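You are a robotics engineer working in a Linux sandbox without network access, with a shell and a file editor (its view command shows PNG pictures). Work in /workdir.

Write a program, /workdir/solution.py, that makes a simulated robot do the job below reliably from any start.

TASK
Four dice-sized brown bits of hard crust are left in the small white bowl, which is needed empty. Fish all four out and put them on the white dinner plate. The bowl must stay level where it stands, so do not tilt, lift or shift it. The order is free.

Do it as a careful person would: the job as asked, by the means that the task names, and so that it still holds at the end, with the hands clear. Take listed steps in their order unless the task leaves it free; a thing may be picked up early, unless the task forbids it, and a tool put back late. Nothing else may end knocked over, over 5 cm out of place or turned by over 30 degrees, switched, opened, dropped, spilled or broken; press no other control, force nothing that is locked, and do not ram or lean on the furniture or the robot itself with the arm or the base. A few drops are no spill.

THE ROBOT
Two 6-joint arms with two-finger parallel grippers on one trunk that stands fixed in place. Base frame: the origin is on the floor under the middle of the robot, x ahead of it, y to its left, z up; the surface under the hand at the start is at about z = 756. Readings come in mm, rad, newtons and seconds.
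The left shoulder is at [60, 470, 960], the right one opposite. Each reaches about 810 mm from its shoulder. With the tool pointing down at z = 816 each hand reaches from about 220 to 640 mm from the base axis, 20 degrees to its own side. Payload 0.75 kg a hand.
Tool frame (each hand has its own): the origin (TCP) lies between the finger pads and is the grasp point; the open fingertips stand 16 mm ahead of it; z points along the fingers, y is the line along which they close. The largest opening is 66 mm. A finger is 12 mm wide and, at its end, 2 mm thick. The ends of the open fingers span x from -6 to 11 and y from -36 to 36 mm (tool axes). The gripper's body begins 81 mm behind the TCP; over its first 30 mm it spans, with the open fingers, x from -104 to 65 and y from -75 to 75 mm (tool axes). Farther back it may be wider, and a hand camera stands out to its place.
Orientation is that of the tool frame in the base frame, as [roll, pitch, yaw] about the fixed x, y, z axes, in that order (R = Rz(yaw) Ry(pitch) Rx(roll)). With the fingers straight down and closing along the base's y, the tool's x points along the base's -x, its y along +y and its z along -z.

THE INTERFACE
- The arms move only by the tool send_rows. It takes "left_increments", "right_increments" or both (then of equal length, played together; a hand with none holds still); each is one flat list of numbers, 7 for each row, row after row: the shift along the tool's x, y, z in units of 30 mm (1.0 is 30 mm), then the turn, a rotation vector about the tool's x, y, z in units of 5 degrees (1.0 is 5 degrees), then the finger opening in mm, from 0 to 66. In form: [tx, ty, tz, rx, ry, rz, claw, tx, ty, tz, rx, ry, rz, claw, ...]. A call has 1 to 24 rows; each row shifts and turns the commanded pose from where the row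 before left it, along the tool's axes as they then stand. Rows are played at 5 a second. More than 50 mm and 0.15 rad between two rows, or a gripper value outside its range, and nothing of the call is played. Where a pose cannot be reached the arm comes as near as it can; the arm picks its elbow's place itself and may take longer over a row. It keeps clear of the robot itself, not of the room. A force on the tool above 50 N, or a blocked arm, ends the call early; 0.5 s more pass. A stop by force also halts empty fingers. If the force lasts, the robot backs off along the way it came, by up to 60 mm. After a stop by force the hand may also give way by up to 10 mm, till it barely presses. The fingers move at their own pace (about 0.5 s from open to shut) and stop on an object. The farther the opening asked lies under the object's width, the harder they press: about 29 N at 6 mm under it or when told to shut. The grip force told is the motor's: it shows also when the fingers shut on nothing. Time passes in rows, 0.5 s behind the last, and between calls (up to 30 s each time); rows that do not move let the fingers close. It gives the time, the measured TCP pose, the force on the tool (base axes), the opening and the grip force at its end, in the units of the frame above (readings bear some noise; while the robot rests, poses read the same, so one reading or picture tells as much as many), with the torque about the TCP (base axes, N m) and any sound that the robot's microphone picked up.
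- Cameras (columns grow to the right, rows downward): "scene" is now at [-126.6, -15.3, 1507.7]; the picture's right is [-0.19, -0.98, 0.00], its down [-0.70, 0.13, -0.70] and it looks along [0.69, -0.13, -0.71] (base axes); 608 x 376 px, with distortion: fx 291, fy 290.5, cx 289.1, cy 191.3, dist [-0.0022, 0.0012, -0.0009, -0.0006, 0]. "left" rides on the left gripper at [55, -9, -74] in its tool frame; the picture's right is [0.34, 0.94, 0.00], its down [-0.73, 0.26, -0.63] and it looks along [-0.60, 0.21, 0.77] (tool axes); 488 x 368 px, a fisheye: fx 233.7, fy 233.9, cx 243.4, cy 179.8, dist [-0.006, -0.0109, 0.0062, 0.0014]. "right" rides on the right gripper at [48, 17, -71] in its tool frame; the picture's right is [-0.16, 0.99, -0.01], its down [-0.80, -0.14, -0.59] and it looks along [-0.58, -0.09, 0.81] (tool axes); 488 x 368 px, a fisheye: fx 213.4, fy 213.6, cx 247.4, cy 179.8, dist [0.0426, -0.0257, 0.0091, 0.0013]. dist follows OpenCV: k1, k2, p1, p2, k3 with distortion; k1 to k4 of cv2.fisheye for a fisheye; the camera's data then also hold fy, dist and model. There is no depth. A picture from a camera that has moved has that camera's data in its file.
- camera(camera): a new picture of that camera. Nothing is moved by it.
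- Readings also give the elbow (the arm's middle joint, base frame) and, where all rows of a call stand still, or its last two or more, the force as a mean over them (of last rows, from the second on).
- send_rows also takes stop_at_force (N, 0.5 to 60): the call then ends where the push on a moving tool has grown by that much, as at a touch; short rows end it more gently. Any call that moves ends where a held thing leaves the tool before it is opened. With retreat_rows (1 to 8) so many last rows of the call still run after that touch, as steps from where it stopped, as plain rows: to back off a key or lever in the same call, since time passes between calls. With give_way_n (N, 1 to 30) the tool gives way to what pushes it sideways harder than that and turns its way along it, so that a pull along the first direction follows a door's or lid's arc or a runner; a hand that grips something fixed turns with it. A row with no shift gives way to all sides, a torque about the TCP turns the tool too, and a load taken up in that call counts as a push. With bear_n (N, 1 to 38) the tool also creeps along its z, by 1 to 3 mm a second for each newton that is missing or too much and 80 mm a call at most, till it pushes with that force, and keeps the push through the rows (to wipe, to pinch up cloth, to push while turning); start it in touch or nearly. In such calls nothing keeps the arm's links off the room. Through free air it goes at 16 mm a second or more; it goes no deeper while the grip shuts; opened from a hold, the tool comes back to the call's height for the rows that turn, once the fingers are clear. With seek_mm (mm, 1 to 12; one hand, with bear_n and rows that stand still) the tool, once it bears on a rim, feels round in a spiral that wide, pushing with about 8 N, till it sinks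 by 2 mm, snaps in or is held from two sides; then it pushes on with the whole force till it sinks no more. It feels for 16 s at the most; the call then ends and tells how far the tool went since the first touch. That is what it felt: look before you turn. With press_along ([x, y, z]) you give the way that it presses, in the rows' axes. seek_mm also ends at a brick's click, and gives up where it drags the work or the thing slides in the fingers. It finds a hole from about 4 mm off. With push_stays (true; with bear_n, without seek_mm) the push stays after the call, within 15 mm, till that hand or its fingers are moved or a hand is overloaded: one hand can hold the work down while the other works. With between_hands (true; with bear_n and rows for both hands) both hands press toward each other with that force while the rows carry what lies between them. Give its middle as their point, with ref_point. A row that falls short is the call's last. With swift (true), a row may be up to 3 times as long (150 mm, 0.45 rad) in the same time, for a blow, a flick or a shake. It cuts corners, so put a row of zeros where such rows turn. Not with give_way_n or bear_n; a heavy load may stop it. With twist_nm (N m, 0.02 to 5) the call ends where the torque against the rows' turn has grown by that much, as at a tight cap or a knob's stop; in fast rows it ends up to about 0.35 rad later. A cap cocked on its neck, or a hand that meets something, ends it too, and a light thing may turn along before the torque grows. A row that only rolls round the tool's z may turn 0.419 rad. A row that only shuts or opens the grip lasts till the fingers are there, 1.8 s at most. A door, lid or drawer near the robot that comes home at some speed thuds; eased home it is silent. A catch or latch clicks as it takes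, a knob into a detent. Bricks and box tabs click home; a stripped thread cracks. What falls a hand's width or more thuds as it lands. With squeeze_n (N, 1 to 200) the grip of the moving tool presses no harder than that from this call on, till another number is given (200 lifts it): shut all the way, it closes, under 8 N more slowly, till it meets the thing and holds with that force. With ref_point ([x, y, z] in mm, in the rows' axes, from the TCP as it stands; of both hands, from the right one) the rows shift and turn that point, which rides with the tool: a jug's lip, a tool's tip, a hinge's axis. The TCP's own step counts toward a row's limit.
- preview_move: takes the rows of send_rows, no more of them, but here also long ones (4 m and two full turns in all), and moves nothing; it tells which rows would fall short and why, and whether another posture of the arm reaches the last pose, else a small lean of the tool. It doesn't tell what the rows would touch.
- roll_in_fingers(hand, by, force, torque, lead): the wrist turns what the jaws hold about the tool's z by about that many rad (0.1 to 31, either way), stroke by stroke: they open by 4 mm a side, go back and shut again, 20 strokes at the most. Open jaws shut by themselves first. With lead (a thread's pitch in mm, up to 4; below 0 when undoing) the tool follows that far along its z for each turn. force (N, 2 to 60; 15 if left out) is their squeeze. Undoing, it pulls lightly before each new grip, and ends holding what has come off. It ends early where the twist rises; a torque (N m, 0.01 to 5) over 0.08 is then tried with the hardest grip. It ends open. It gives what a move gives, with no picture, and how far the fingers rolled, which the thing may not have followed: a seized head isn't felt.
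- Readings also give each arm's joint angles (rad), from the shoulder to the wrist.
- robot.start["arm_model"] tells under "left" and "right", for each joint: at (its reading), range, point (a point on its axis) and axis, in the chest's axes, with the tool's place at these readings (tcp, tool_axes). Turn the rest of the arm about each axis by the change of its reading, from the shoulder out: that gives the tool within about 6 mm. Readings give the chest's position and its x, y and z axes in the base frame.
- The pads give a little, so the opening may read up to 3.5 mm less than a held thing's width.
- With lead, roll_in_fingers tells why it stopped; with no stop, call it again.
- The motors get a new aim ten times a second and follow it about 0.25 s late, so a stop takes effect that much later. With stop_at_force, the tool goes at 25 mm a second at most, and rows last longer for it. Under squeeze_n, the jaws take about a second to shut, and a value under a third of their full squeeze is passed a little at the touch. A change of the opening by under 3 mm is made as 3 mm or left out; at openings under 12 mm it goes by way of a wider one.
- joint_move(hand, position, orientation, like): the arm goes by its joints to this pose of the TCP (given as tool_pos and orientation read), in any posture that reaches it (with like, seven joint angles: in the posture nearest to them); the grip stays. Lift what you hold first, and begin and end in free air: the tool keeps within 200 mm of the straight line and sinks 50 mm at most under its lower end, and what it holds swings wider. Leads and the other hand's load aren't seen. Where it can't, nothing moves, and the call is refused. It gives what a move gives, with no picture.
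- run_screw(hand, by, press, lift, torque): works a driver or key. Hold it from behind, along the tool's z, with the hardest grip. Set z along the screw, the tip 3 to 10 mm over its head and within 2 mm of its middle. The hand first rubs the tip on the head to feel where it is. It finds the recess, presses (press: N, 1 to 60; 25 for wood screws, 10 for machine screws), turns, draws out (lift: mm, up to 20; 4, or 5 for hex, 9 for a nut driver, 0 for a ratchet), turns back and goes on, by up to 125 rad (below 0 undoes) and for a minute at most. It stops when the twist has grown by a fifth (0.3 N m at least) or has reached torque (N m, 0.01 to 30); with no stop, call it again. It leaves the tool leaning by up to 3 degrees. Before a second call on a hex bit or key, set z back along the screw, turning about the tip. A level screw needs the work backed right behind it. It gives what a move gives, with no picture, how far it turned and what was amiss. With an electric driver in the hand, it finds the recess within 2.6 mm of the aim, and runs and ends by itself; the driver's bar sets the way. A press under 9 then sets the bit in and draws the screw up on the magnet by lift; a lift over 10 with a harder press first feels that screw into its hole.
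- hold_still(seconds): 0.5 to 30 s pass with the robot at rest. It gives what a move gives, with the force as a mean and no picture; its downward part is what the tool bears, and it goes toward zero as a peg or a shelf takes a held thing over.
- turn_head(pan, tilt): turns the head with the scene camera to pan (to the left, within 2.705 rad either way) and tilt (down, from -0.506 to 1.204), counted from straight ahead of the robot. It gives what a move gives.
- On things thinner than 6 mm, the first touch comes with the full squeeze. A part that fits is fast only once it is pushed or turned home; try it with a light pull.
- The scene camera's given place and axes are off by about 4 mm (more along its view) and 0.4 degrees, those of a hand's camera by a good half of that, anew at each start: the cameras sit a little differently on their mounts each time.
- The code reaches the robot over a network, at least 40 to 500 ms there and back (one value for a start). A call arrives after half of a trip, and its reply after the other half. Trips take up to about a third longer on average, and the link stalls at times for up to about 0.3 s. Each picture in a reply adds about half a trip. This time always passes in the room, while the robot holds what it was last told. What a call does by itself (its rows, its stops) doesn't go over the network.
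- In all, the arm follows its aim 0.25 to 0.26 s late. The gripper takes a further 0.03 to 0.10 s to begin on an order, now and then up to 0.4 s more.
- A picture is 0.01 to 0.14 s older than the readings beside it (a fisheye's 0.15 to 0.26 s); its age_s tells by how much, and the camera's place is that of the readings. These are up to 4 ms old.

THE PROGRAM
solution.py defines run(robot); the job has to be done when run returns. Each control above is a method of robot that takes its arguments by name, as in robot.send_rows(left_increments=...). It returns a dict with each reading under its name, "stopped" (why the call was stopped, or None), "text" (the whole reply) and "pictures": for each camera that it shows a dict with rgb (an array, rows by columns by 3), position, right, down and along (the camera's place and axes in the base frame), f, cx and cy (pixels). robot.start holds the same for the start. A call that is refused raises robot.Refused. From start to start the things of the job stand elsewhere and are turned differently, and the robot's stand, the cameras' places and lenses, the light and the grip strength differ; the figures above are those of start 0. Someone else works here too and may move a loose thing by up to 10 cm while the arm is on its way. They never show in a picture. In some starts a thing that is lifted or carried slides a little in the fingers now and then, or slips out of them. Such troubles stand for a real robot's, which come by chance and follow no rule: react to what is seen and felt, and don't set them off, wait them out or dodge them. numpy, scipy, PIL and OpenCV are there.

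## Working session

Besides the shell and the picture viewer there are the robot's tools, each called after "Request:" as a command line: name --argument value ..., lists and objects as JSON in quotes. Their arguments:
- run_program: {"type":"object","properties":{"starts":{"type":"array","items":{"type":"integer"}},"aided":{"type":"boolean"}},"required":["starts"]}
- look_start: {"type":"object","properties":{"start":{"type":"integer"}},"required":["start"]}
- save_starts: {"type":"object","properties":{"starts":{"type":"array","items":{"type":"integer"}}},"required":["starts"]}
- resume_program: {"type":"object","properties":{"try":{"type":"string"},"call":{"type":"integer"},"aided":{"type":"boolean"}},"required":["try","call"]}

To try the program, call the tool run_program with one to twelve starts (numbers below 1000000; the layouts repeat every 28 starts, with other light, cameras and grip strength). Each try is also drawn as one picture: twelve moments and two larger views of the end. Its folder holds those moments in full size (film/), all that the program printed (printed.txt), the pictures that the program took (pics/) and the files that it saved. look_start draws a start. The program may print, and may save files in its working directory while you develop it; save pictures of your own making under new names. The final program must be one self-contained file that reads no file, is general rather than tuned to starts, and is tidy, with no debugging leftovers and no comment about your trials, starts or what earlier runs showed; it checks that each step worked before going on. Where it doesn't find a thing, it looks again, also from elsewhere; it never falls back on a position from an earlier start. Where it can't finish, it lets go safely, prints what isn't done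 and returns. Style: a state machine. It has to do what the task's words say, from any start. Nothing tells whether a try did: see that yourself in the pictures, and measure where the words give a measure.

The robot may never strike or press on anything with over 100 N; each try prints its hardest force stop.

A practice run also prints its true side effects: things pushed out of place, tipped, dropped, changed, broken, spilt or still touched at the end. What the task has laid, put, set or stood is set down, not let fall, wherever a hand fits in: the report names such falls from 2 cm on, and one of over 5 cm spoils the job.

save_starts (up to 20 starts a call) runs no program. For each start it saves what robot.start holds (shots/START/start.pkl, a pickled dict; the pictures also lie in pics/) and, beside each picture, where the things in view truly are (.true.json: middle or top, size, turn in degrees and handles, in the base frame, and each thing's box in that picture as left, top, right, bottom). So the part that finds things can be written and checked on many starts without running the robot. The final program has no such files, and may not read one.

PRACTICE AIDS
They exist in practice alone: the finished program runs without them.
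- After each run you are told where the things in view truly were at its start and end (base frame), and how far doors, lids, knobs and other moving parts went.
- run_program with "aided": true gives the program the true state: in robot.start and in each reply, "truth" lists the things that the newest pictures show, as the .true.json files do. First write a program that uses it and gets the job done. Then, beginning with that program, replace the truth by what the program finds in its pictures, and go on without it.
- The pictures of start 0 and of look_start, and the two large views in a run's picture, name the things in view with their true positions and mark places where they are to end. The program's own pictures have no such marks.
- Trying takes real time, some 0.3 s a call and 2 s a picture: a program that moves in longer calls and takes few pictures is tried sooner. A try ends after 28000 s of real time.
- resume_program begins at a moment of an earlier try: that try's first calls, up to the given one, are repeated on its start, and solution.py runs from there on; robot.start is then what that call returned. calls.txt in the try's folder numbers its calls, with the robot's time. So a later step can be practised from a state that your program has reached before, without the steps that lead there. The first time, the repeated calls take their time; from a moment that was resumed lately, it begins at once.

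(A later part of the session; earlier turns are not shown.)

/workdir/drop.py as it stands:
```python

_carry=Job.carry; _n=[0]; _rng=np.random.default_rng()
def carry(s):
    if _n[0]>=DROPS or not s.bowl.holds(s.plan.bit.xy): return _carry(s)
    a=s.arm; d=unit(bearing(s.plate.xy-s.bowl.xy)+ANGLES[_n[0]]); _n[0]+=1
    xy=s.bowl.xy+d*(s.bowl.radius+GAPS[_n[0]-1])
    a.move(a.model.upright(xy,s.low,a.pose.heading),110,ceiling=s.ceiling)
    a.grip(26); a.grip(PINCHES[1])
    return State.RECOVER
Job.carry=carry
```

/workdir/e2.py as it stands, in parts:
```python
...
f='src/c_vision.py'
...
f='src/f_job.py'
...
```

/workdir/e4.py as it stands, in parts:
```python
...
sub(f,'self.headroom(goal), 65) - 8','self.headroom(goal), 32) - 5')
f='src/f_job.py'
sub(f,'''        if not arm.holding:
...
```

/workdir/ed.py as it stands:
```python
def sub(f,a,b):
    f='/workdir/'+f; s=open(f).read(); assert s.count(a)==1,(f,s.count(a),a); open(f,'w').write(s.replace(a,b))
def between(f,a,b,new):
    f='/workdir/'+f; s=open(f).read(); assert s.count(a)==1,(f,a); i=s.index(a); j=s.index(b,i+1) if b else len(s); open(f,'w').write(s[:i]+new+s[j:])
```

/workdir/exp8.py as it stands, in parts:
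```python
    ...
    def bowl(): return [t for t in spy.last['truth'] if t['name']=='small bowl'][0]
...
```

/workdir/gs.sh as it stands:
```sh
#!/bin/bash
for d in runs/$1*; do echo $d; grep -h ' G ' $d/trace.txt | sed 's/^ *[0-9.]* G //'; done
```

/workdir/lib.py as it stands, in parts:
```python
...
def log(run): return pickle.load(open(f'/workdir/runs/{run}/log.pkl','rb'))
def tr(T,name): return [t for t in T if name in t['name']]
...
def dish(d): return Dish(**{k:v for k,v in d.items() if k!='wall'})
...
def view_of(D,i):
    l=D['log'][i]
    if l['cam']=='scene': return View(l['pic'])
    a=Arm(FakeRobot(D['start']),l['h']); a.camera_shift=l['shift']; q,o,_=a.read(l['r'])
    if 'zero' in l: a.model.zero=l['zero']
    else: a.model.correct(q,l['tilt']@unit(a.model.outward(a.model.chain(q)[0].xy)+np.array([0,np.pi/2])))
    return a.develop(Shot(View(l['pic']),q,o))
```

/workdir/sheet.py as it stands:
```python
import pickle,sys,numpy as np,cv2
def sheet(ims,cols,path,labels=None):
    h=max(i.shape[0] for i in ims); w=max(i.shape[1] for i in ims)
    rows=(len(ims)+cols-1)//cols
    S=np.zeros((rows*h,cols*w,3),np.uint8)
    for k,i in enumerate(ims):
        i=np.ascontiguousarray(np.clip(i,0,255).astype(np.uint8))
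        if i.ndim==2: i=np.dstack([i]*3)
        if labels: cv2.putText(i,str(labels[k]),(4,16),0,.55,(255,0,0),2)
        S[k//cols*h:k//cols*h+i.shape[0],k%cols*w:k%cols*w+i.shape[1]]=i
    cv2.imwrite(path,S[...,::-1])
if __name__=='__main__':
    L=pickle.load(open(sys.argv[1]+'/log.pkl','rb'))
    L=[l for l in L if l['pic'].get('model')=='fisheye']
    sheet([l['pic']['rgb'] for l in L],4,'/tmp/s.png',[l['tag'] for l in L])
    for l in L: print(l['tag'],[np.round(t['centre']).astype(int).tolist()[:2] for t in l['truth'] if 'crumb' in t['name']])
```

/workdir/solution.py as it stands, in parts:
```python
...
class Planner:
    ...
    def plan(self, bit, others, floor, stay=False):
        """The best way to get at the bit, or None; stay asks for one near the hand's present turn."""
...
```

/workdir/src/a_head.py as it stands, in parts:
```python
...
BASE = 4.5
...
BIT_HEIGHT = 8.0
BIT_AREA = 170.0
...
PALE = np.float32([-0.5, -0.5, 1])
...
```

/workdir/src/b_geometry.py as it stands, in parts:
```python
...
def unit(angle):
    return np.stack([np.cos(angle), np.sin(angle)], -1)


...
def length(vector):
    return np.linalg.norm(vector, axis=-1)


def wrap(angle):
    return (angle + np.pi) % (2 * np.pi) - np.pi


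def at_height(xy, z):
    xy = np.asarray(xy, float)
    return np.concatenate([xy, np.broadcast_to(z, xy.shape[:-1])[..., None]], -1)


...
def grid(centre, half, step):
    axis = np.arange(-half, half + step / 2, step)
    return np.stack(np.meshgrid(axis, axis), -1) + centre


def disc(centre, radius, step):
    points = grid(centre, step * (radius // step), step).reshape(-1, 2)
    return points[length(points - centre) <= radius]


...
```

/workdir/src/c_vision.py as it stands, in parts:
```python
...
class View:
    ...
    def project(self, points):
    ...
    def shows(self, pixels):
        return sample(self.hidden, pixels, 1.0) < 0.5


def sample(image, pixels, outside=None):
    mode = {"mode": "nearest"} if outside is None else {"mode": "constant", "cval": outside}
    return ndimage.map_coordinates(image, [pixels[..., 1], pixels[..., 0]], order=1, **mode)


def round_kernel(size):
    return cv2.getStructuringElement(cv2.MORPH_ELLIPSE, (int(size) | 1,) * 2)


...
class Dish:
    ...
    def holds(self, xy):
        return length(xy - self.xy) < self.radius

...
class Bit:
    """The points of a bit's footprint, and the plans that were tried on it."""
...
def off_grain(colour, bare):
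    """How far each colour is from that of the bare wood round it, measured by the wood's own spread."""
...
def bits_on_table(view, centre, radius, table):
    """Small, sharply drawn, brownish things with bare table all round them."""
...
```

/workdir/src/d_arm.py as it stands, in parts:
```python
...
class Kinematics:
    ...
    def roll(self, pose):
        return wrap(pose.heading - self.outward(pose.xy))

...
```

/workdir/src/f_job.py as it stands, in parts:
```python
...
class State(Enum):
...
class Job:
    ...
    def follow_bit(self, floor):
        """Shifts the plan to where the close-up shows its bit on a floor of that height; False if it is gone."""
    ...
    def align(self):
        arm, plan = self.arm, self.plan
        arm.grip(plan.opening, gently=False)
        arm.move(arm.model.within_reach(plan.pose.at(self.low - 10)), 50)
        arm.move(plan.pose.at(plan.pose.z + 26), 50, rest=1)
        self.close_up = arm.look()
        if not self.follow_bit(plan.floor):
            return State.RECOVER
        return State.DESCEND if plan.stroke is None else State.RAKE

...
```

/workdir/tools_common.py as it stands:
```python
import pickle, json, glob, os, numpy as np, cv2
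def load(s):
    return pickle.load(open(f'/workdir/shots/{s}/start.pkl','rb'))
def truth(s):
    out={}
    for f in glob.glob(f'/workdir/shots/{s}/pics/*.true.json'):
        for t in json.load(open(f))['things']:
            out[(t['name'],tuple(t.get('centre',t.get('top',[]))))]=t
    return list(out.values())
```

```bash
cd /workdir && cat > gg.sh <<'E'
#!/bin/bash
./gs.sh $1 | sed -E 's/ f[+-][0-9]+ e[-0-9,]+//; s/ \^[-+][0-9.]+//g; s/ >[-+][0-9.]+//g; s/\([0-2]\)//g; s/ R[0-9]+//' | cut -c1-150
E
chmod +x gg.sh; ./gg.sh 030; awk '/SEARCH/{n++} n>=1&&n<=3' runs/030_start27/trace.txt | cut -c1-150 | head -60; cat show.py
```

```text
runs/030_start27
31s l0,0 w11/24 c20x12 a1 r21 $0 o13.8 v+0.2 o10.1 g11 o10.1 g11 =10.1 ok B0
78s l-11,0 w10/23 c20x11 a-7 r26 $0 o13.0 v-0.1 o9.1 g13 o9.1 g13 =9.1 ok B0
137s l0,17 w18/0 c19x13 a84 r31 $6 z+5.1 F-6 r7 =0.0 raked B1
160s l0,0 w17/30 c19x13 a88 r6 $0 o20.0 v-0.3 o17.7 g3 o16.6 g1 =16.4 ok B1
229s l0,20 w12/0 c18x12 a-0 r40 $6 z+9.1 F-8 r22 =0.0 raked B0
257s l-11,0 w11/24 c18x12 a-20 r22 $1 o14.0 v+0.3 o5.5 =5.5 FAIL B0
288s l0,14 w11/0 c18x12 a-3 r27 $6 z+4.1 F-8 r12 =0.0 raked B0
317s l0,0 w16/29 c18x12 a87 r10 $5 o18.7 v-0.2 o9.1 g3 o9.1 g4 =6.0 FAIL B0
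348s l0,0 w11/24 c18x12 a-11 r3 $15 o13.8 v+0.2 o6.2 =6.2 FAIL B0
390s l0,14 w14/0 c18x12 a-73 r26 $6 z+6.3 F-7 r11 =0.0 raked B0
416s l0,0 w15/28 c18x12 a87 r8 $16 o17.9 v+0.1 o13.0 g3 t5 o13.0 g3 =13.0 ok B0
607s l0,0 w15/28 c20x12 a-57 r120 $5 o17.9 v-0.2 o6.5 =6.5 FAIL B0
 468.6 SEARCH
 474.2    move [419.  164.5 934. ] h117 l[0. 0.] err [-1.4 -0.4  4.1] F [16.2, -13.3, 2.2] o 65.5
 474.2    pic 55 left
 475.7    move [431.3 159.9 934. ] h117 l[0. 0.] err [-2.7  3.5 -1.5] F [-15.5, 11.9, -4.5] o 65.5
 475.7    pic 56 left
 475.7    plan [426.7 161.8] [426.7 161.  759. ] h178 l[0. 0.] o27 a87 room 7.8 head 39 $1.6
 475.7 APPROACH
 490.8    move [400.9 184.7 917.4] h178 l[0. 0.] err [0.4 1.1 3.7] F [4.6, -4.8, -5.0] o 65.5
 491.7    move [426.7 161.  902.4] h178 l[0. 0.] err [-2.6  2.4 -1.3] F [-14.3, 12.5, -4.2] o 65.5
 493.1    move [426.7 161.  837.2] h178 l[0. 0.] err [ 1.4 -0.7  4.1] F [2.5, -2.7, 5.8] o 65.5
 493.1    pic 57 left
 493.1    plan [426.6 160.9] [425.7 160.5 760.3] h163 l[-5.7 -2.9] o29 a85 room 5.6 head 41 $1.4
 493.1 ALIGN
 494.4       grip [427.4 160.6 838.4] [4.7, -3.5, 4.4] ([419, 154, 762], 54.0, 0, 20) [[310.0, 117.0]] o 29.4 0.1
 495.6    move [425.7 160.5 827.2] h163 l[-5.7 -2.9] err [-0.8  1.2 -1. ] F [-14.7, 12.2, 0.5] o 29.4
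 497.2    move [425.7 160.5 786.3] h163 l[-5.7 -2.9] err [2.3 0.6 2. ] F [3.0, -2.9, 5.0] o 29.4
 497.2    pic 58 left
 497.2 RECOVER
 499.1    move [428.  161.1 837.2] h163 l[-5.4 -2.9] err [ 0.1  0.3 -1. ] F [-1.7, 1.1, -9.1] o 29.4
 499.1 CHECK_BOWL
 501.1    move [308.4 127.  934. ] h163 l[0. 0.] err [ 1.2  0.3 -0.4] F [11.1, -13.6, -0.9] o 65.5
 501.1    pic 59 left
 501.1    dish [311.7 124.9] R74.1 q1.00
 501.1    bits
 501.1 CHECK_PLATE
 504.2    move [546.1 188.8 933.9] h170 l[ 1.2 -0.4] err [ 0.1 -2.7 -2.4] F [-26.4, 15.1, -7.1] o 65.5
 504.2    pic 60 left
 504.2    dish [553.5 185.5] R94.7 q1.00
 504.2    bits [532.  181.1]:161 [574.1 182.9]:114 [556.1 208.8]:147
 504.2 SEARCH
 509.8    move [420.9 155.1 934. ] h-94 l[0. 0.] err [ 0.2 -0.7  1.8] F [17.6, -14.9, 2.6] o 65.5
 509.8    pic 61 left
 511.3    move [432.2 150.2 934. ] h-94 l[0. 0.] err [-1.6  1.5 -3.6] F [-16.5, 13.7, -4.2] o 65.5
 511.3    pic 62 left
 511.3 CHECK_BOWL
 513.5    move [311.3 119.9 934. ] h-94 l[0. 0.] err [-0.1  0.4  0.7] F [11.1, -14.8, 1.2] o 65.5
 513.5    pic 63 left
 513.5    dish [313.3 124.1] R74.2 q0.94
 513.5    bits
 513.5 CHECK_PLATE
 516.5    move [547.4 183.9 933.8] h-94 l[-1.  -1.9] err [ 0.  -2.1 -1. ] F [-26.9, 15.5, -6.7] o 65.5
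 516.5    pic 64 left
 516.5    dish [553.9 185.1] R94.6 q1.00
 516.5    bits [532.5 180.9]:161 [574.5 182.7]:106 [556.5 208.5]:134
 516.5 SEARCH
 522.1    move [426.2 160.4 934. ] h4 l[0. 0.] err [ 0.3 -0.4  0.8] F [15.9, -13.1, 1.4] o 65.5
 522.1    pic 65 left
 522.1    plan [422.9 163.3] [423.1 162.6 760.1] h94 l[ 5.7 -2.9] o22 a7 room 5.4 head 49 $1.1
 522.1 APPROACH
 527.2    move [423.1 162.6 904.8] h94 l[ 5.7 -2.9] err [-0.2 -0.7  2.7] F [15.1, -11.1, 0.5] o 65.5
 528.6    move [423.1 162.6 837.2] h94 l[ 5.7 -2.9] err [1.6 1.2 2. ] F [2.7, -3.2, 5.6] o 65.5
 528.6    pic 66 left
 528.6    plan [425.8 160.7] [425.1 160.3 759.9] h94 l[ 2.9 -2.9] o25 a21 room 5.1 head 43 $11.9
 528.6    plan [425.8 160.7] [425.7 160.3 759.7] h-16 l[0.  2.9] o26 a89 room 5.8 head 39 $1.3
 528.6 APPROACH
 535.2    move [425.7 160.3 837.2] h-16 l[0.  2.9] err [-3.1  2.6 -3. ] F [-7.2, 6.6, 2.2] o 65.5
 535.2    pic 67 left
 535.2    plan [420.1 164.8] [420.5 163.9 759.9] h-1 l[-2.9  2.9] o23 a18 room 5.4 head 36 $2.0
 535.2 ALIGN
 536.6       grip [422.7 163.1 834.2] [-5.3, 4.3, 2.3] ([419, 154, 762], 54.0, 0, 20) [[310.0, 117.0]] o 22.9 0.1
from lib import *
D=log(sys.argv[1]); L=D['log']; I=[int(a) for a in sys.argv[2:]]
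sheet([L[i]['pic']['rgb'] for i in I],min(len(I),3) if len(I)!=4 else 4,'/tmp/s.png',[f'{i} {L[i]["tag"]}' for i in I])
for i in I:
    if L[i]['truth']: print(i,[(np.int32(t['centre']).tolist(),t['yaw'],t['tilt']) for t in tr(L[i]['truth'],'crumb')+tr(L[i]['truth'],'small bowl')])
```

```bash
cd /workdir && cat > t_tab3.py <<'E'
from lib import *
D=log(sys.argv[1]); L=D['log']; ims=[];lab=[]; i0=[i for i,l in enumerate(L) if l['tag']=='SEARCH'][0]
for i in range(i0,len(L)):
    l=L[i]
    if l['tag'] not in('SEARCH','APPROACH','ALIGN'): continue
    v=view_of(D,i); b=dish(l['bowl']); z=b.floor-BASE; c=[t for t in tr(l['truth'],'crumb') if t['centre'][2]<764]
    if not c: continue
    cen=np.array(c[0]['centre'][:2])+[4,7]; g=grid(cen,30,.5); px=v.project(at_height(g,z+4))
    im=np.uint8(np.clip(np.stack([np.exp(sample(v.colour[...,j],px))-8 for j in range(3)],-1),0,255)).copy()
    for x in bits_on_table(v,cen,140 if l['tag']=='SEARCH' else 50,z):
        m=np.zeros(im.shape[:2],np.uint8); u=np.int32((x.points-cen+30)*2); u=u[(u>=0).all(1)&(u<120).all(1)]; m[u[:,1],u[:,0]]=1; m=cv2.dilate(m,np.ones((3,3)))
        cv2.drawContours(im,cv2.findContours(m,0,1)[0],-1,(0,255,0),1)
    ims.append(im); lab.append(f"{i}{l['tag'][:2]}")
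sheet(ims[:36],12,'/tmp/s.png',lab[:36])
E
python t_tab3.py 030_start27
```

```text
(no output)
```

View /tmp/s.png

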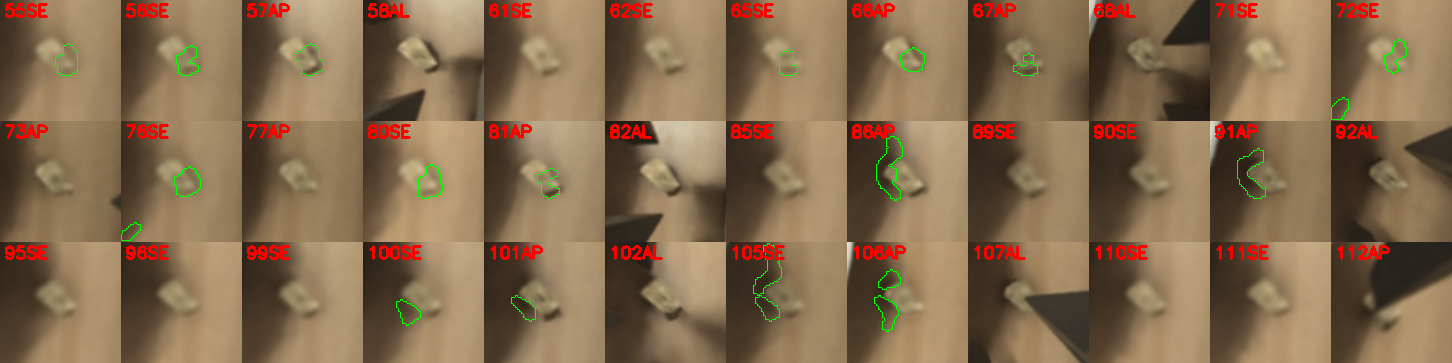

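```bash
cd /workdir && cat > mk_tab.py <<'E'
from lib import *
# cases: view, true crumbs (xy, yaw) in the program's frame, table height
out=[]
for run in sorted(glob.glob('runs/029*'))+sorted(glob.glob('runs/03*')):
    try: D=log(run[5:])
    except Exception: continue
    L=D['log']; I=[i for i,l in enumerate(L) if l['tag']=='SEARCH']
    if not I or not L[I[0]]['truth']: continue
    for i in range(I[0],len(L)):
        l=L[i]
        if l['tag'] not in('SEARCH','APPROACH','ALIGN'): continue
        tb=[t for m in L[:i+1] for t in tr(m['truth'],'small bowl')][-1]
        b=dish(l['bowl']); p=dish(l['plate']); C=[t for t in tr(l['truth'],'crumb') if t['foot_top_z'][0]<tb['foot_top_z'][0]+2.5]
        if C: out.append(dict(name=f"{run[14:]}.{i}{l['tag'][:2]}",run=run[5:],i=i,tag=l['tag'],z=b.floor-BASE,bowl=vars(b),plate=vars(p),C=[(np.array(t['centre'][:2])+b.xy-tb['centre'][:2],np.radians(t['yaw'])) for t in C]))
pickle.dump(out,open('tabcases.pkl','wb')); print(len(out),sum(len(o['C']) for o in out))
E
python mk_tab.py; cat > t_tab4.py <<'E'
from lib import *
from functools import cache
log=cache(log)
K=pickle.load(open('tabcases.pkl','rb')); S=[(k,c) for k in K for c in k['C']]; rows=[[],[],[],[]];lab=[]
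for k,(c,yaw) in S[1::max(len(S)//24,1)][:24]:
    v=view_of(log(k['run']),k['i']); g=grid(c,28,1.); px=v.project(at_height(g,k['z']+4))
    col=np.stack([sample(v.colour[...,j],px) for j in range(3)],-1); s=cv2.GaussianBlur(col,(0,0),1)
    rg=s[...,0]-s[...,1]; pa=s@PALE; gr=col.mean(2); det=np.abs(cv2.Laplacian(cv2.GaussianBlur(gr,(0,0),1),-1))
    f=lambda x,k:np.uint8(np.clip(128+(x-np.median(x))*k,0,255))[...,None].repeat(3,2)
    for r,im in zip(rows,[np.uint8(np.clip(np.exp(col)-8,0,255)),f(rg,900),f(pa,600),np.uint8(np.clip(det*3000,0,255))[...,None].repeat(3,2)]): r.append(cv2.resize(im,(114,114)))
    lab.append(k['name'])
sheet([x for h in(0,12) for r in rows for x in r[h:h+12]],12,'/tmp/s.png',[x for h in(0,12) for x in lab[h:h+12]+['']*36])
E
python t_tab4.py
```

```text
73 136
```

View /tmp/s.png

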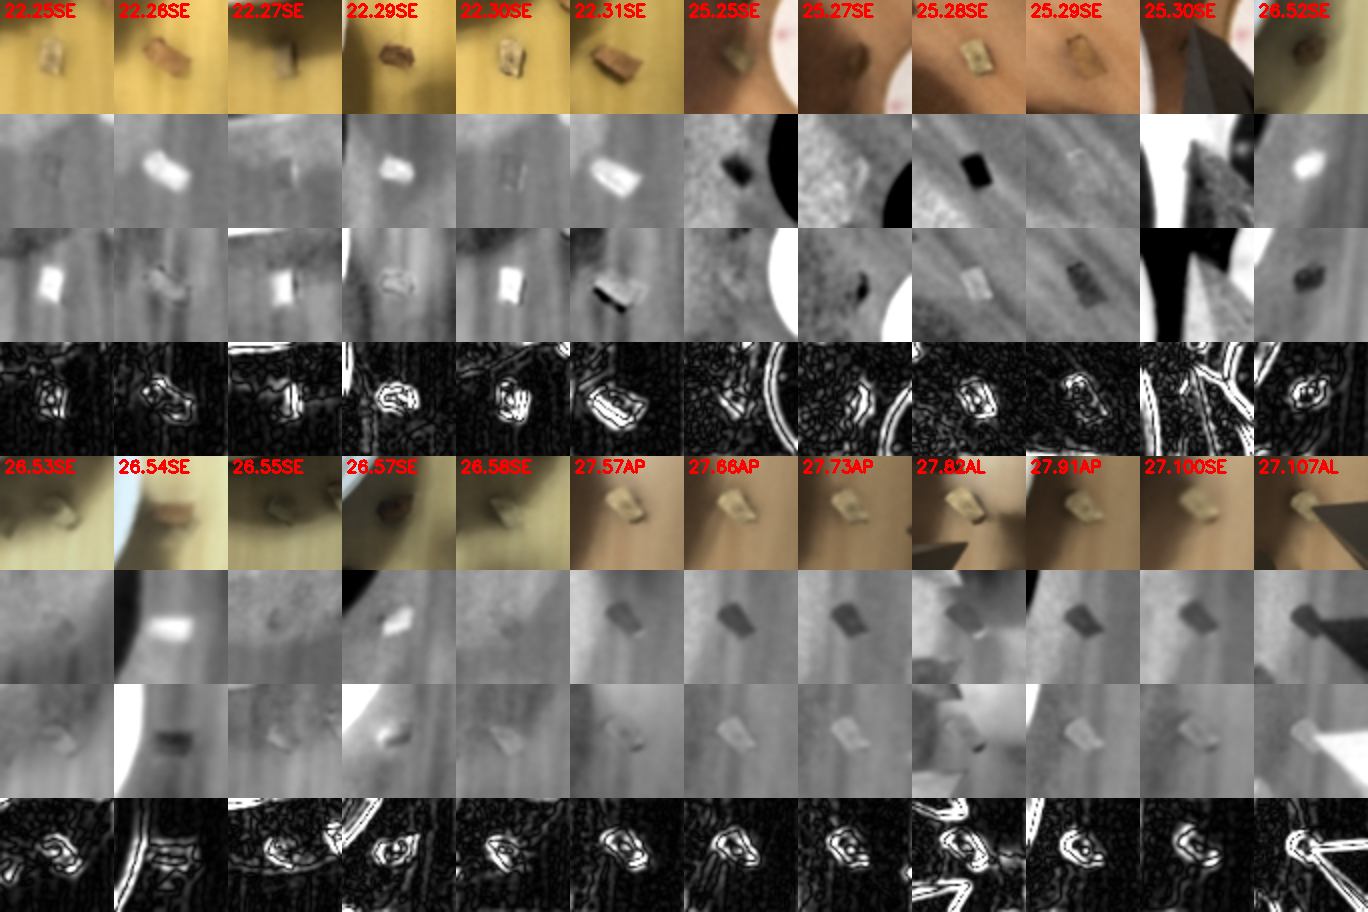

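```bash
cd /workdir && cat > e.py <<'E'
from ed import *
between('src/c_vision.py','def off_grain(',None,'''def fit_box(slopes, middle):
    """The bit-sized rectangle near a cell of the slope maps that has most edge under its sides."""
    best, spots = (0.0, None), disc(middle, 5, 1.0)
    sizes = np.array([(long, broad) for long in (7, 8.5, 10, 11.5) for broad in (4.5, 5.5, 6.5)])
    for angle in np.radians(np.arange(0, 180, 10)):
        frame, score = unit(angle + np.array([0, np.pi / 2])), 0.0
        for k in (0, 1):
            edge, side = length(slopes @ frame[k]), np.roll(np.c_[np.ones(6), np.linspace(-0.8, 0.8, 6)], k, 1)
            for sign in (-1, 1):
                points = spots[:, None, None] + (sign * side * sizes[:, None]) @ frame
                score = score + np.log(1 + sample(edge, points)).mean(2) / 4
        spot, size = np.unravel_index(np.argmax(score), score.shape)
        if score.max() > best[0]:
            inner = grid(np.zeros(2), 12, 0.5).reshape(-1, 2)
            best = score.max(), spots[spot] + inner[(np.abs(inner) < sizes[size]).all(1)] @ frame
    return np.expm1(best[0]), best[1]


def bits_on_table(view, centre, radius, table):
    """Small brownish things with sharp edges, which shadows and grain lack, and bare table round them."""
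    xy = grid(centre, radius + 30, 1.0)
    pixels = view.project(at_height(xy, table + BIT_HEIGHT / 2))
    colour = np.stack([sample(view.colour[..., k], pixels) for k in range(3)], -1)
    tint, seen = colour - colour.mean(2, keepdims=True), view.shows(pixels)
    if seen.sum() < 10 * BIT_AREA:
        return []
    wood = np.median(tint[seen & (tint @ PALE <= np.median(tint[seen] @ PALE))], axis=0)
    foreign = ndimage.binary_opening(length(tint - wood) > 0.45 * length(wood), round_kernel(19))
    bare = ~ndimage.binary_dilation(foreign | ~seen, round_kernel(9))
    if bare.sum() < 10 * BIT_AREA:
        return []
    slopes = np.stack([ndimage.gaussian_filter(colour, (1, 1, 0), order) for order in ((0, 1, 0), (1, 0, 0))], -1)
    slopes *= bare[..., None, None]
    slopes -= ndimage.gaussian_filter(slopes, (3, 3, 0, 0)) * bare[..., None, None]
    usual = np.concatenate(np.moveaxis(slopes[bare], -1, 0))
    usual = usual[length(usual) <= np.percentile(length(usual), 85)]
    slopes = np.linalg.inv(np.linalg.cholesky(np.cov(usual.T) + 1e-6 * np.eye(3))) @ slopes
    energy = np.log(1 + length(length(slopes)))
    inside = ndimage.gaussian_filter(energy, 5)
    bits = []
    for cell in np.argwhere((inside == ndimage.maximum_filter(inside, 21)) & (inside > 1.3) & (length(xy - centre) < radius)):
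        off = length(xy - xy[tuple(cell)])
        ring = np.abs(off - 19) < 3
        if bare[ring].mean() > 0.5:
            edge, points = fit_box(slopes, cell[::-1])
            bit = Bit(points + xy[0, 0])
            bit.info = (edge, np.expm1(inside[tuple(cell)]), np.expm1(np.percentile(energy[ring & bare], 75)), edge / np.expm1(np.percentile(energy[ring & bare], 75)), bare[ring].mean(), np.median(length(tint[off < 5] - wood)))
            bits.append(bit)
    return bits
''')
E
python e.py; cat > t_tab.py <<'E'
from lib import *
from functools import cache
log=cache(log)
K=pickle.load(open('tabcases.pkl','rb')); T=[];F=[];E=[];miss=[];ims=[];lab=[];dt=0
for k in K:
    v=view_of(log(k['run']),k['i']); b,p=dish(k['bowl']),dish(k['plate']); C=np.array([c for c,_ in k['C']]); far=v.position[2]-k['z']>230
    cen,rad=(C.mean(0),140) if far else (C[np.argmin(length(C-v.position[:2]))],50)
    t0=time.time(); bits=[x for x in bits_on_table(v,cen,rad,k['z']) if not(b.holds(x.xy) or p.holds(x.xy))]; dt=max(dt,time.time()-t0)
    for x in bits:
        j=np.argmin(length(C-x.xy)); ok=length(C[j]-x.xy)<11; (T if ok else F).append(getattr(x,'info',[0]))
        if ok: E.append([length(C[j]-x.xy),np.degrees(abs(wrap(2*(x.direction-k['C'][j][1])))/2)])
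    for c in C:
        if length(c-cen)>rad-10 or not v.shows(v.project(at_height(disc(c,10,2.),k['z']))).all(): continue
        hit=[x for x in bits if length(x.xy-c)<11]
        if not hit: miss.append(k['name'])
        px=v.project(at_height(grid(c,25,.5),k['z']+4)); im=np.uint8(np.clip(np.stack([np.exp(sample(v.colour[...,j],px))-8 for j in range(3)],-1),0,255)).copy()
        for x in hit: cv2.polylines(im,[cv2.convexHull(np.int32((x.points-c+25)*2))],True,(0,255,0))
        ims.append(im); lab.append(k['name'])
np.set_printoptions(precision=2); print(len(T),len(F),miss,dt); print(np.percentile(E,[50,75,90,100],axis=0).T)
for X in(T,F):
    if X: print(np.percentile(X,[0,3,10,50,90,97,100],axis=0).T)
st=max(len(ims)//42,1); sheet(ims[::st][:56],14,'/tmp/s.png',lab[::st][:56])
E
python t_tab.py
```

```text
109 127 ['25.26SE'] 2.821098566055298
[[ 4.    5.1   6.34 10.82]
 [ 6.    9.   17.8  84.  ]]
[[ 7.79  9.19 10.07 14.64 21.88 25.83 30.84]
 [ 6.74  7.85  8.53 11.57 16.   17.58 18.49]
 [ 1.82  2.49  3.05  4.1   5.2   5.65  5.98]
 [ 1.59  2.1   2.55  3.76  5.13  6.72  8.37]
 [ 0.54  0.68  0.77  1.    1.    1.    1.  ]
 [ 0.02  0.03  0.03  0.06  0.17  0.23  0.23]]
[[ 2.13  2.35  2.86  3.76  4.88  7.73 12.66]
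 [ 2.68  2.73  2.82  3.88  5.57  7.12 12.9 ]
 [ 1.99  2.36  2.67  3.72  4.55  5.71 11.23]
 [ 0.71  0.75  0.84  1.01  1.44  1.77  5.41]
 [ 0.51  0.57  0.63  0.72  1.    1.    1.  ]
 [ 0.01  0.01  0.01  0.04  0.06  0.07  0.1 ]]
```

View /tmp/s.png

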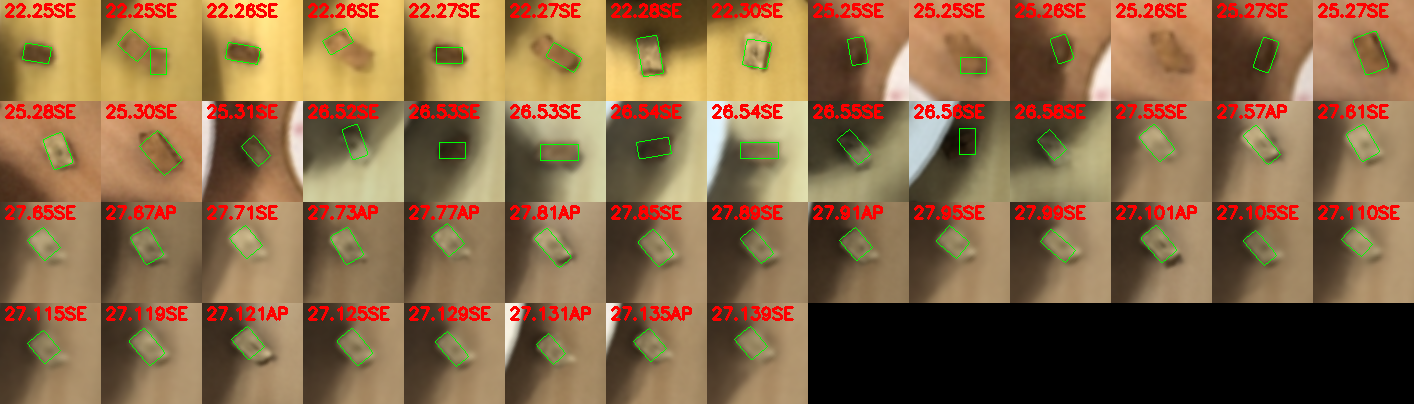

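```bash
cd /workdir && cat > e.py <<'E'
from ed import *
between('src/c_vision.py','def fit_box(',None,'''def sharp_slopes(colour, bare):
    """The colours' slopes along x and y without those of soft shadows, measured by the wood's own spread."""
    bare = bare[..., None, None]
    slopes = bare * np.stack([ndimage.gaussian_filter(colour, (1, 1, 0), by) for by in ((0, 1, 0), (1, 0, 0))], -1)
    slopes -= bare * ndimage.gaussian_filter(slopes, (3, 3, 0, 0))
    usual = np.concatenate(np.moveaxis(slopes[bare[..., 0, 0]], -1, 0))
    usual = usual[length(usual) <= np.percentile(length(usual), 85)]
    return np.linalg.inv(np.linalg.cholesky(np.cov(usual.T) + 1e-6 * np.eye(3))) @ slopes


def fit_box(slopes, middle):
    """The bit-sized rectangle near a cell of the slopes that has most edge under its sides, and how much."""
    spots, inner = disc(middle, 7, 1.2), grid(np.zeros(2), 12, 0.5).reshape(-1, 2)
    sizes = np.array([(long, broad) for long in (7, 8.5, 10, 11.5) for broad in (4.8, 6.2)])
    best, most = None, -1.0
    for angle in np.radians(np.arange(0, 180, 10)):
        frame, score = unit(angle + np.array([0, np.pi / 2])), 0.0
        for k in (0, 1):
            side = np.roll(np.c_[np.ones(6), np.linspace(-0.8, 0.8, 6)], k, 1)
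            points = spots[:, None, None] + (np.r_[side, -side] * sizes[:, None]) @ frame
            score += np.log1p(sample(length(slopes @ frame[k]), points)).mean(2) / 2
        if score.max() > most:
            spot, size = np.unravel_index(np.argmax(score), score.shape)
            best, most = spots[spot] + inner[(np.abs(inner) < sizes[size]).all(1)] @ frame, score.max()
    return best, np.expm1(most)


def bits_on_table(view, centre, radius, table):
    """Small brownish things with sharp edges and bare table round them."""
    xy = grid(centre, radius + 30, 1.0)
    pixels = view.project(at_height(xy, table + BIT_HEIGHT / 2))
    colour = np.stack([sample(view.colour[..., k], pixels) for k in range(3)], -1)
    tint, seen = colour - colour.mean(2, keepdims=True), view.shows(pixels)
    if seen.sum() < 10 * BIT_AREA:
        return []
    wood = np.median(tint[seen & (tint @ PALE <= np.median(tint[seen] @ PALE))], axis=0)
    foreign = ndimage.binary_opening(length(tint - wood) > 0.45 * length(wood), round_kernel(19))
    bare = ~ndimage.binary_dilation(foreign | ~seen, round_kernel(9))
    if bare.sum() < 10 * BIT_AREA:
        return []
    slopes = sharp_slopes(colour, bare)
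    steep = length(length(slopes))
    busy = np.expm1(ndimage.gaussian_filter(np.log1p(steep), 6))
    bits = []
    for cell in zip(*np.nonzero((busy == ndimage.maximum_filter(busy, 25)) & (busy > 5.5))):
        off = length(xy - xy[cell])
        ring = np.abs(off - 19) < 3
        if length(xy[cell] - centre) < radius and bare[ring].mean() > 0.6:
            points, edge = fit_box(slopes, np.array(cell[::-1]))
            brownish = np.median(length(tint[off < 5] - wood)) < 0.3
            if brownish and edge > max(7.5, 2 * np.percentile(steep[ring & bare], 75)):
                bits.append(Bit(points + xy[0, 0]))
    return bits
''')
E
python e.py; python t_tab.py | head -3;  cat > t_tab2.py <<'E'
from lib import *
ims=[];lab=[];n=0
for run in sorted(glob.glob('runs/02[3-8]*')):
    try: D=log(run[5:])
    except Exception: continue
    L=D['log']; I=[i for i,l in enumerate(L) if l['tag']=='CHECK_BOWL'][:2]+[i for i,l in enumerate(L) if l['tag']=='CHECK_PLATE'][:2]
    for i in I:
        v=view_of(D,i); b=dish(L[i]['bowl']); p=dish(L[i]['plate']); z=b.floor-BASE; cen=(b.xy+p.xy)/2; n+=1
        for x in bits_on_table(v,cen,220,z):
            if b.holds(x.xy) or p.holds(x.xy): continue
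            px=v.project(at_height(grid(x.xy,30,.6),z+4)); ims.append(np.uint8(np.clip(np.stack([np.exp(sample(v.colour[...,j],px))-8 for j in range(3)],-1),0,255))); lab.append(f'{run[14:]} {i} r{length(x.xy-cen):.0f}')
print(n,len(ims))
sheet(ims[:56],14,'/tmp/s.png',lab[:56])
E
python t_tab2.py
```

```text
105 1 ['22.25SE', '25.27SE'] 1.5502076148986816
[[ 3.54  4.33  4.81 10.14]
 [ 4.    9.   16.6  67.  ]]
98 13
```

View /tmp/s.png

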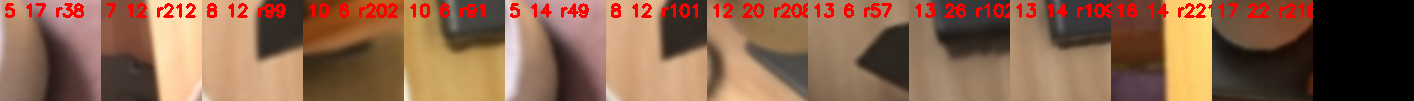

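```bash
cd /workdir && cat > e.py <<'E'
from ed import *
sub('src/c_vision.py','''    foreign = ndimage.binary_opening(length(tint - wood) > 0.45 * length(wood), round_kernel(19))
    bare = ~ndimage.binary_dilation(foreign | ~seen, round_kernel(9))
''','''    foreign = ~seen | (length(tint - wood) > 0.45 * length(wood))
    bulky = ndimage.binary_dilation(ndimage.binary_opening(foreign, round_kernel(19)), iterations=12, mask=foreign)
    bare = ~ndimage.binary_dilation(bulky | ~seen, round_kernel(9))
''')
sub('src/c_vision.py','bare[ring].mean() > 0.6:','bare[ring].mean() > 0.6 and bare[off < 8].all():')
sub('src/f_job.py','''        if not self.follow_bit(plan.floor):
            return State.RECOVER
''','''        if not self.follow_bit(plan.floor) and self.bowl.holds(plan.bit.xy):
            return State.RECOVER
''')
E
python e.py; python t_tab.py | head -3; python t_tab2.py; (cat src/*.py dev.py drop.py; echo 'DROPS=2; ANGLES=[0.1,-0.3]; GAPS=[40,30]') > solution.py
```

```text
104 1 ['22.25SE', '25.27SE'] 1.5089147090911865
[[ 3.52  4.37  4.86 10.14]
 [ 5.    9.   16.   67.  ]]
98 6
```

Request:
run_program --starts '[27]' --aided true

```text
start 27: the program ran to its end; ended at 398 s after 368 calls; force stops 0; side effects: none; picture: runs/031_start27/film.png
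truly, at the start (base frame, mm): crumb of crust middle [348.0, 110.0, 766.0], turned 78.0 degrees; dinner plate middle [548.0, 183.0, 770.0], turned 2.0 degrees; crumb of crust middle [317.0, 133.0, 766.0], turned 55.0 degrees; crumb of crust middle [309.0, 88.0, 766.0], turned 108.0 degrees; crumb of crust middle [280.0, 123.0, 767.0], turned 173.0 degrees; small bowl middle [310.0, 117.0, 789.0], turned 114.0 degrees; glue stick cap middle [539.0, 472.0, 835.0], turned -89.0 degrees; badge press lever middle [563.0, 2.0, 875.0], turned to -0.0 degrees (shut 0.0, open 21.0); glue stick middle [539.0, 472.0, 796.0], turned -89.0 degrees; nail polish cap middle [477.0, -149.0, 815.0], turned -76.0 degrees; eraser middle [347.0, 417.0, 764.0], turned -85.0 degrees; tape roll middle [458.0, 531.0, 777.0], turned -89.0 degrees; nail polish bottle middle [477.0, -149.0, 781.0], turned -76.0 degrees; whiteboard eraser middle [378.0, 529.0, 773.0], turned -99.0 degrees; blank coaster middle [379.0, 264.0, 761.0], turned 68.0 degrees; gold bangle middle [621.0, 373.0, 762.0], turned -89.0 degrees
truly, at the end (base frame, mm): crumb of crust middle [531.0, 174.0, 768.0], turned -162.0 degrees; dinner plate middle [547.0, 184.0, 770.0], turned 2.0 degrees; crumb of crust middle [572.0, 183.0, 768.0], turned 57.0 degrees; crumb of crust middle [557.0, 154.0, 768.0], turned -34.0 degrees; crumb of crust middle [544.0, 206.0, 768.0], turned 133.0 degrees; small bowl middle [310.0, 117.0, 789.0], turned 114.0 degrees; badge press lever middle [563.0, 2.0, 875.0], turned to -0.0 degrees (shut 0.0, open 21.0); heat press start button middle [692.0, 199.0, 775.0], slid to -0.0 (shut 0.0, open 2.0); badge press middle [606.0, 3.0, 828.0], turned -89.0 degrees; blank coaster middle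 [379.0, 264.0, 761.0], turned 68.0 degrees; gold bangle middle [621.0, 373.0, 762.0], turned -89.0 degrees; heat press platen middle [796.0, 246.0, 817.0], turned to -0.0 degrees (shut 0.0, open 80.0); silver ring middle [721.0, 45.0, 762.0], turned -89.0 degrees; glue stick cap middle [539.0, 472.0, 835.0], turned -89.0 degrees; heat press middle [794.0, 246.0, 788.0], turned -89.0 degrees; glue stick middle [539.0, 472.0, 796.0], turned -89.0 degrees
truly, parts that move: badge press lever turns from 0 (shut) to 21 (open) degrees: -0 at the start, -0 to -0 on the way, -0 at the end; label maker delete button slides from 0 (shut) to 2 (open) mm: -0 at the start, -0 to -0 on the way, -0 at the end; heat press platen turns from 0 (shut) to 80 (open) degrees: -0 at the start, -0 to -0 on the way, -0 at the end; heat press start button slides from 0 (shut) to 2 (open) mm: -0 at the start, -0 to -0 on the way, -0 at the end; label maker z key slides from 0 (shut) to 2 (open) mm: -0 at the start, -0 to -0 on the way, -0 at the end; label maker a key slides from 0 (shut) to 2 (open) mm: -0 at the start, -0 to -0 on the way, -0 at the end
LOCA1 APPR10 GRAS6 RAKE2 SET_4 SEAR2 bowl 0
```

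```bash
cd /workdir && ./gg.sh 031; tail -1 solution.py; grep -n "bulky = \|PINCHES" src/*.py; (cat src/*.py dev.py drop.py; echo 'DROPS=2; ANGLES=[0.0,0.35]; GAPS=[22,45]') > solution.py
```

```text
runs/031_start27
32s l0,0 w11/24 c20x12 a1 r21 $0 o13.8 v+0.3 o10.9 g4 o10.7 g4 =10.7 ok B0
73s l-9,0 w11/24 c20x11 a-11 r27 $0 o13.3 v+0.2 o9.1 g13 t16 o9.1 g13 =9.1 ok B0
113s l0,17 w18/0 c19x13 a84 r33 $6 z+5.2 F-7 r10 =0.0 raked B0
134s l0,0 w17/30 c19x13 a-89 r9 $0 o20.0 v+0.2 o17.4 g4 o17.4 g4 =17.4 ok B0
188s l0,-20 w11/0 c18x12 a1 r38 $6 z+7.2 F-8 r22 =0.0 raked B0
213s l0,-3 w11/24 c18x12 a-15 r23 $1 o13.3 v+0.4 o10.1 g5 o10.1 g6 =10.1 ok B0
285s l6,0 w12/25 c20x12 a-10 r110 $0 o12.2 v-0.4 o11.7 g2 o11.7 g2 =11.7 ok B0
347s l0,-3 w21/34 c20x11 a87 r103 $3 o23.9 v-0.6 o16.9 g6 t7 o15.6 g3 =15.6 ok B0
DROPS=2; ANGLES=[0.1,-0.3]; GAPS=[40,30]
src/a_head.py:30:PINCHES = (11.0, 6.0)
src/c_vision.py:274:    bulky = ndimage.binary_dilation(ndimage.binary_opening(foreign, round_kernel(19)), iterations=12, mask=foreign)
src/d_arm.py:160:        return self.claw in PINCHES
src/e_plan.py:19:        bulky = ndimage.binary_opening(dark, round_kernel(5))
src/f_job.py:300:        for opening in PINCHES[int(self.plan.width < 16):]:
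```

Request:
run_program --starts '[23,24]' --aided true

```text
start 23: the program ran to its end; ended at 474 s after 414 calls; force stops 0; side effects: none; picture: runs/032_start23/film.png
truly, at the start (base frame, mm): crumb of crust middle [368.0, 139.0, 761.0], turned -103.0 degrees; dinner plate middle [585.0, 142.0, 765.0], turned 85.0 degrees; crumb of crust middle [355.0, 169.0, 762.0], turned -161.0 degrees; crumb of crust middle [330.0, 139.0, 762.0], turned 96.0 degrees; crumb of crust middle [317.0, 172.0, 762.0], turned 46.0 degrees; small bowl middle [345.0, 150.0, 785.0], turned 103.0 degrees; crumpled paper middle [341.0, 461.0, 776.0], turned 113.0 degrees; eraser middle [396.0, 395.0, 759.0], turned -71.0 degrees; whiteboard eraser middle [449.0, 490.0, 768.0], turned -70.0 degrees; badge press lever middle [611.0, -29.0, 870.0], turned to -0.0 degrees (shut 0.0, open 21.0); glue stick cap middle [611.0, 441.0, 830.0], turned -92.0 degrees; badge blank middle [527.0, -118.0, 758.0], turned -29.0 degrees; crumpled paper middle [345.0, 551.0, 776.0], turned 88.0 degrees; tape roll middle [533.0, 504.0, 761.0], turned -92.0 degrees; blank coaster middle [446.0, 279.0, 756.0], turned 138.0 degrees; glue stick middle [611.0, 441.0, 791.0], turned -92.0 degrees
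truly, at the end (base frame, mm): crumb of crust middle [605.0, 160.0, 763.0], turned -60.0 degrees; dinner plate middle [583.0, 146.0, 765.0], turned 84.0 degrees; crumb of crust middle [576.0, 126.0, 763.0], turned -142.0 degrees; crumb of crust middle [437.0, 143.0, 758.0], turned 82.0 degrees; crumb of crust middle [563.0, 162.0, 764.0], turned 74.0 degrees; small bowl middle [346.0, 149.0, 785.0], turned 103.0 degrees; badge press lever middle [611.0, -29.0, 870.0], turned to -0.0 degrees (shut 0.0, open 21.0); blank coaster middle [446.0, 279.0, 756.0], turned 138.0 degrees; heat press start button middle [749.0, 161.0, 770.0], slid to -0.0 (shut 0.0, open 2.0); badge press middle [654.0, -31.0, 823.0], turned -92.0 degrees; gold bangle middle [687.0, 338.0, 757.0], turned -92.0 degrees; glue stick cap middle [611.0, 441.0, 830.0], turned -92.0 degrees; glue stick middle [611.0, 441.0, 791.0], turned -92.0 degrees; silver ring middle [770.0, 5.0, 757.0], turned -92.0 degrees; heat press platen middle [856.0, 202.0, 812.0], turned to -0.0 degrees (shut 0.0, open 80.0); eraser middle [396.0, 395.0, 759.0], turned -71.0 degrees
truly, parts that move: badge press lever turns from 0 (shut) to 21 (open) degrees: -0 at the start, -0 to -0 on the way, -0 at the end; label maker a key slides from 0 (shut) to 2 (open) mm: -0 at the start, -0 to -0 on the way, -0 at the end; label maker s key slides from 0 (shut) to 2 (open) mm: -0 at the start, -0 to -0 on the way, -0 at the end; label maker d key slides from 0 (shut) to 2 (open) mm: -0 at the start, -0 to -0 on the way, -0 at the end; label maker f key slides from 0 (shut) to 2 (open) mm: -0 at the start, -0 to -0 on the way, -0 at the end; desk top drawer slides from 0 (shut) to 447 (open) mm: 83.5 at the start, 83.5 to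 83.5 on the way, 83.5 at the end; heat press start button slides from 0 (shut) to 2 (open) mm: -0 at the start, -0 to -0 on the way, -0 at the end; label maker z key slides from 0 (shut) to 2 (open) mm: -0 at the start, -0 to -0 on the way, -0 at the end
GRASP was interrupted: stopped in row 1 (left hand): the held thing left the tool; the commanded pose is now the measured one
DESCEND was interrupted: stopped in row 1 (left hand): the held thing left the tool; the commanded pose is now the measured one
Not done: 3 of the 4 bits were last seen on the plate, 0 in the bowl.
LOCA1 APPR9 GRAS6 RAKE1 SET_3 SEAR8 bowl 1

start 24: the program ran to its end; ended at 760 s after 543 calls; force stops 0; side effects: none; picture: runs/032_start24/film.png
truly, at the start (base frame, mm): crumb of crust middle [393.0, 83.0, 773.0], turned -35.0 degrees; dinner plate middle [618.0, 257.0, 777.0], turned -93.0 degrees; crumb of crust middle [372.0, 115.0, 773.0], turned 133.0 degrees; crumb of crust middle [350.0, 55.0, 773.0], turned 81.0 degrees; crumb of crust middle [340.0, 88.0, 773.0], turned -16.0 degrees; small bowl middle [358.0, 88.0, 796.0], turned 116.0 degrees; blank coaster middle [437.0, 356.0, 768.0], turned 116.0 degrees; nail polish cap middle [501.0, -112.0, 821.0], turned -40.0 degrees; badge press lever middle [597.0, 48.0, 882.0], turned to -0.0 degrees (shut 0.0, open 21.0); nail polish bottle middle [501.0, -112.0, 788.0], turned -40.0 degrees; eraser middle [424.0, 501.0, 775.0], turned -63.0 degrees; top coat cap middle [525.0, -217.0, 821.0], turned -129.0 degrees; badge blank middle [530.0, -43.0, 769.0], turned -72.0 degrees; glue stick cap middle [625.0, 519.0, 841.0], turned -93.0 degrees; crumpled paper middle [361.0, 554.0, 787.0], turned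 127.0 degrees; gel polish cap middle [583.0, -153.0, 821.0], turned -123.0 degrees
truly, at the end (base frame, mm): crumb of crust middle [580.0, 261.0, 775.0], turned 4.0 degrees; dinner plate middle [613.0, 255.0, 777.0], turned -92.0 degrees; crumb of crust middle [621.0, 276.0, 775.0], turned 175.0 degrees; crumb of crust middle [608.0, 235.0, 775.0], turned 90.0 degrees; crumb of crust middle [646.0, 248.0, 775.0], turned 4.0 degrees; small bowl middle [353.0, 93.0, 796.0], turned 117.0 degrees; badge press lever middle [597.0, 48.0, 882.0], turned to -0.0 degrees (shut 0.0, open 21.0); heat press start button middle [757.0, 235.0, 782.0], slid to -0.0 (shut 0.0, open 2.0); blank coaster middle [437.0, 356.0, 768.0], turned 116.0 degrees; badge press middle [639.0, 57.0, 835.0], turned -77.0 degrees; gold bangle middle [699.0, 414.0, 769.0], turned -93.0 degrees; glue stick cap middle [625.0, 519.0, 841.0], turned -93.0 degrees; silver ring middle [767.0, 125.0, 768.0], turned -139.0 degrees; glue stick middle [625.0, 519.0, 802.0], turned -93.0 degrees; heat press platen middle [864.0, 274.0, 824.0], turned to -0.0 degrees (shut 0.0, open 80.0); heat press middle [862.0, 274.0, 795.0], turned -93.0 degrees
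truly, parts that move: badge press lever turns from 0 (shut) to 21 (open) degrees: -0 at the start, -0 to -0 on the way, -0 at the end; label maker b key slides from 0 (shut) to 2 (open) mm: -0 at the start, -0 to -0 on the way, -0 at the end; label maker v key slides from 0 (shut) to 2 (open) mm: -0 at the start, -0 to -0 on the way, -0 at the end; label maker n key slides from 0 (shut) to 2 (open) mm: -0 at the start, -0 to -0 on the way, -0 at the end; label maker c key slides from 0 (shut) to 2 (open) mm: -0 at the start, -0 to -0 on the way, -0 at the end; label maker m key slides from 0 (shut) to 2 (open) mm: -0 at the start, -0 to -0 on the way, -0 at the end; label maker x key slides from 0 (shut) to 2 (open) mm: -0 at the start, -0 to -0 on the way, -0 at the end; desk top drawer slides from 0 (shut) to 447 (open) mm: 0 at the start, 0 to 0 on the way, 0 at the end
LOCA1 APPR24 GRAS6 SET_4 RAKE1 SEAR20 bowl 7
```

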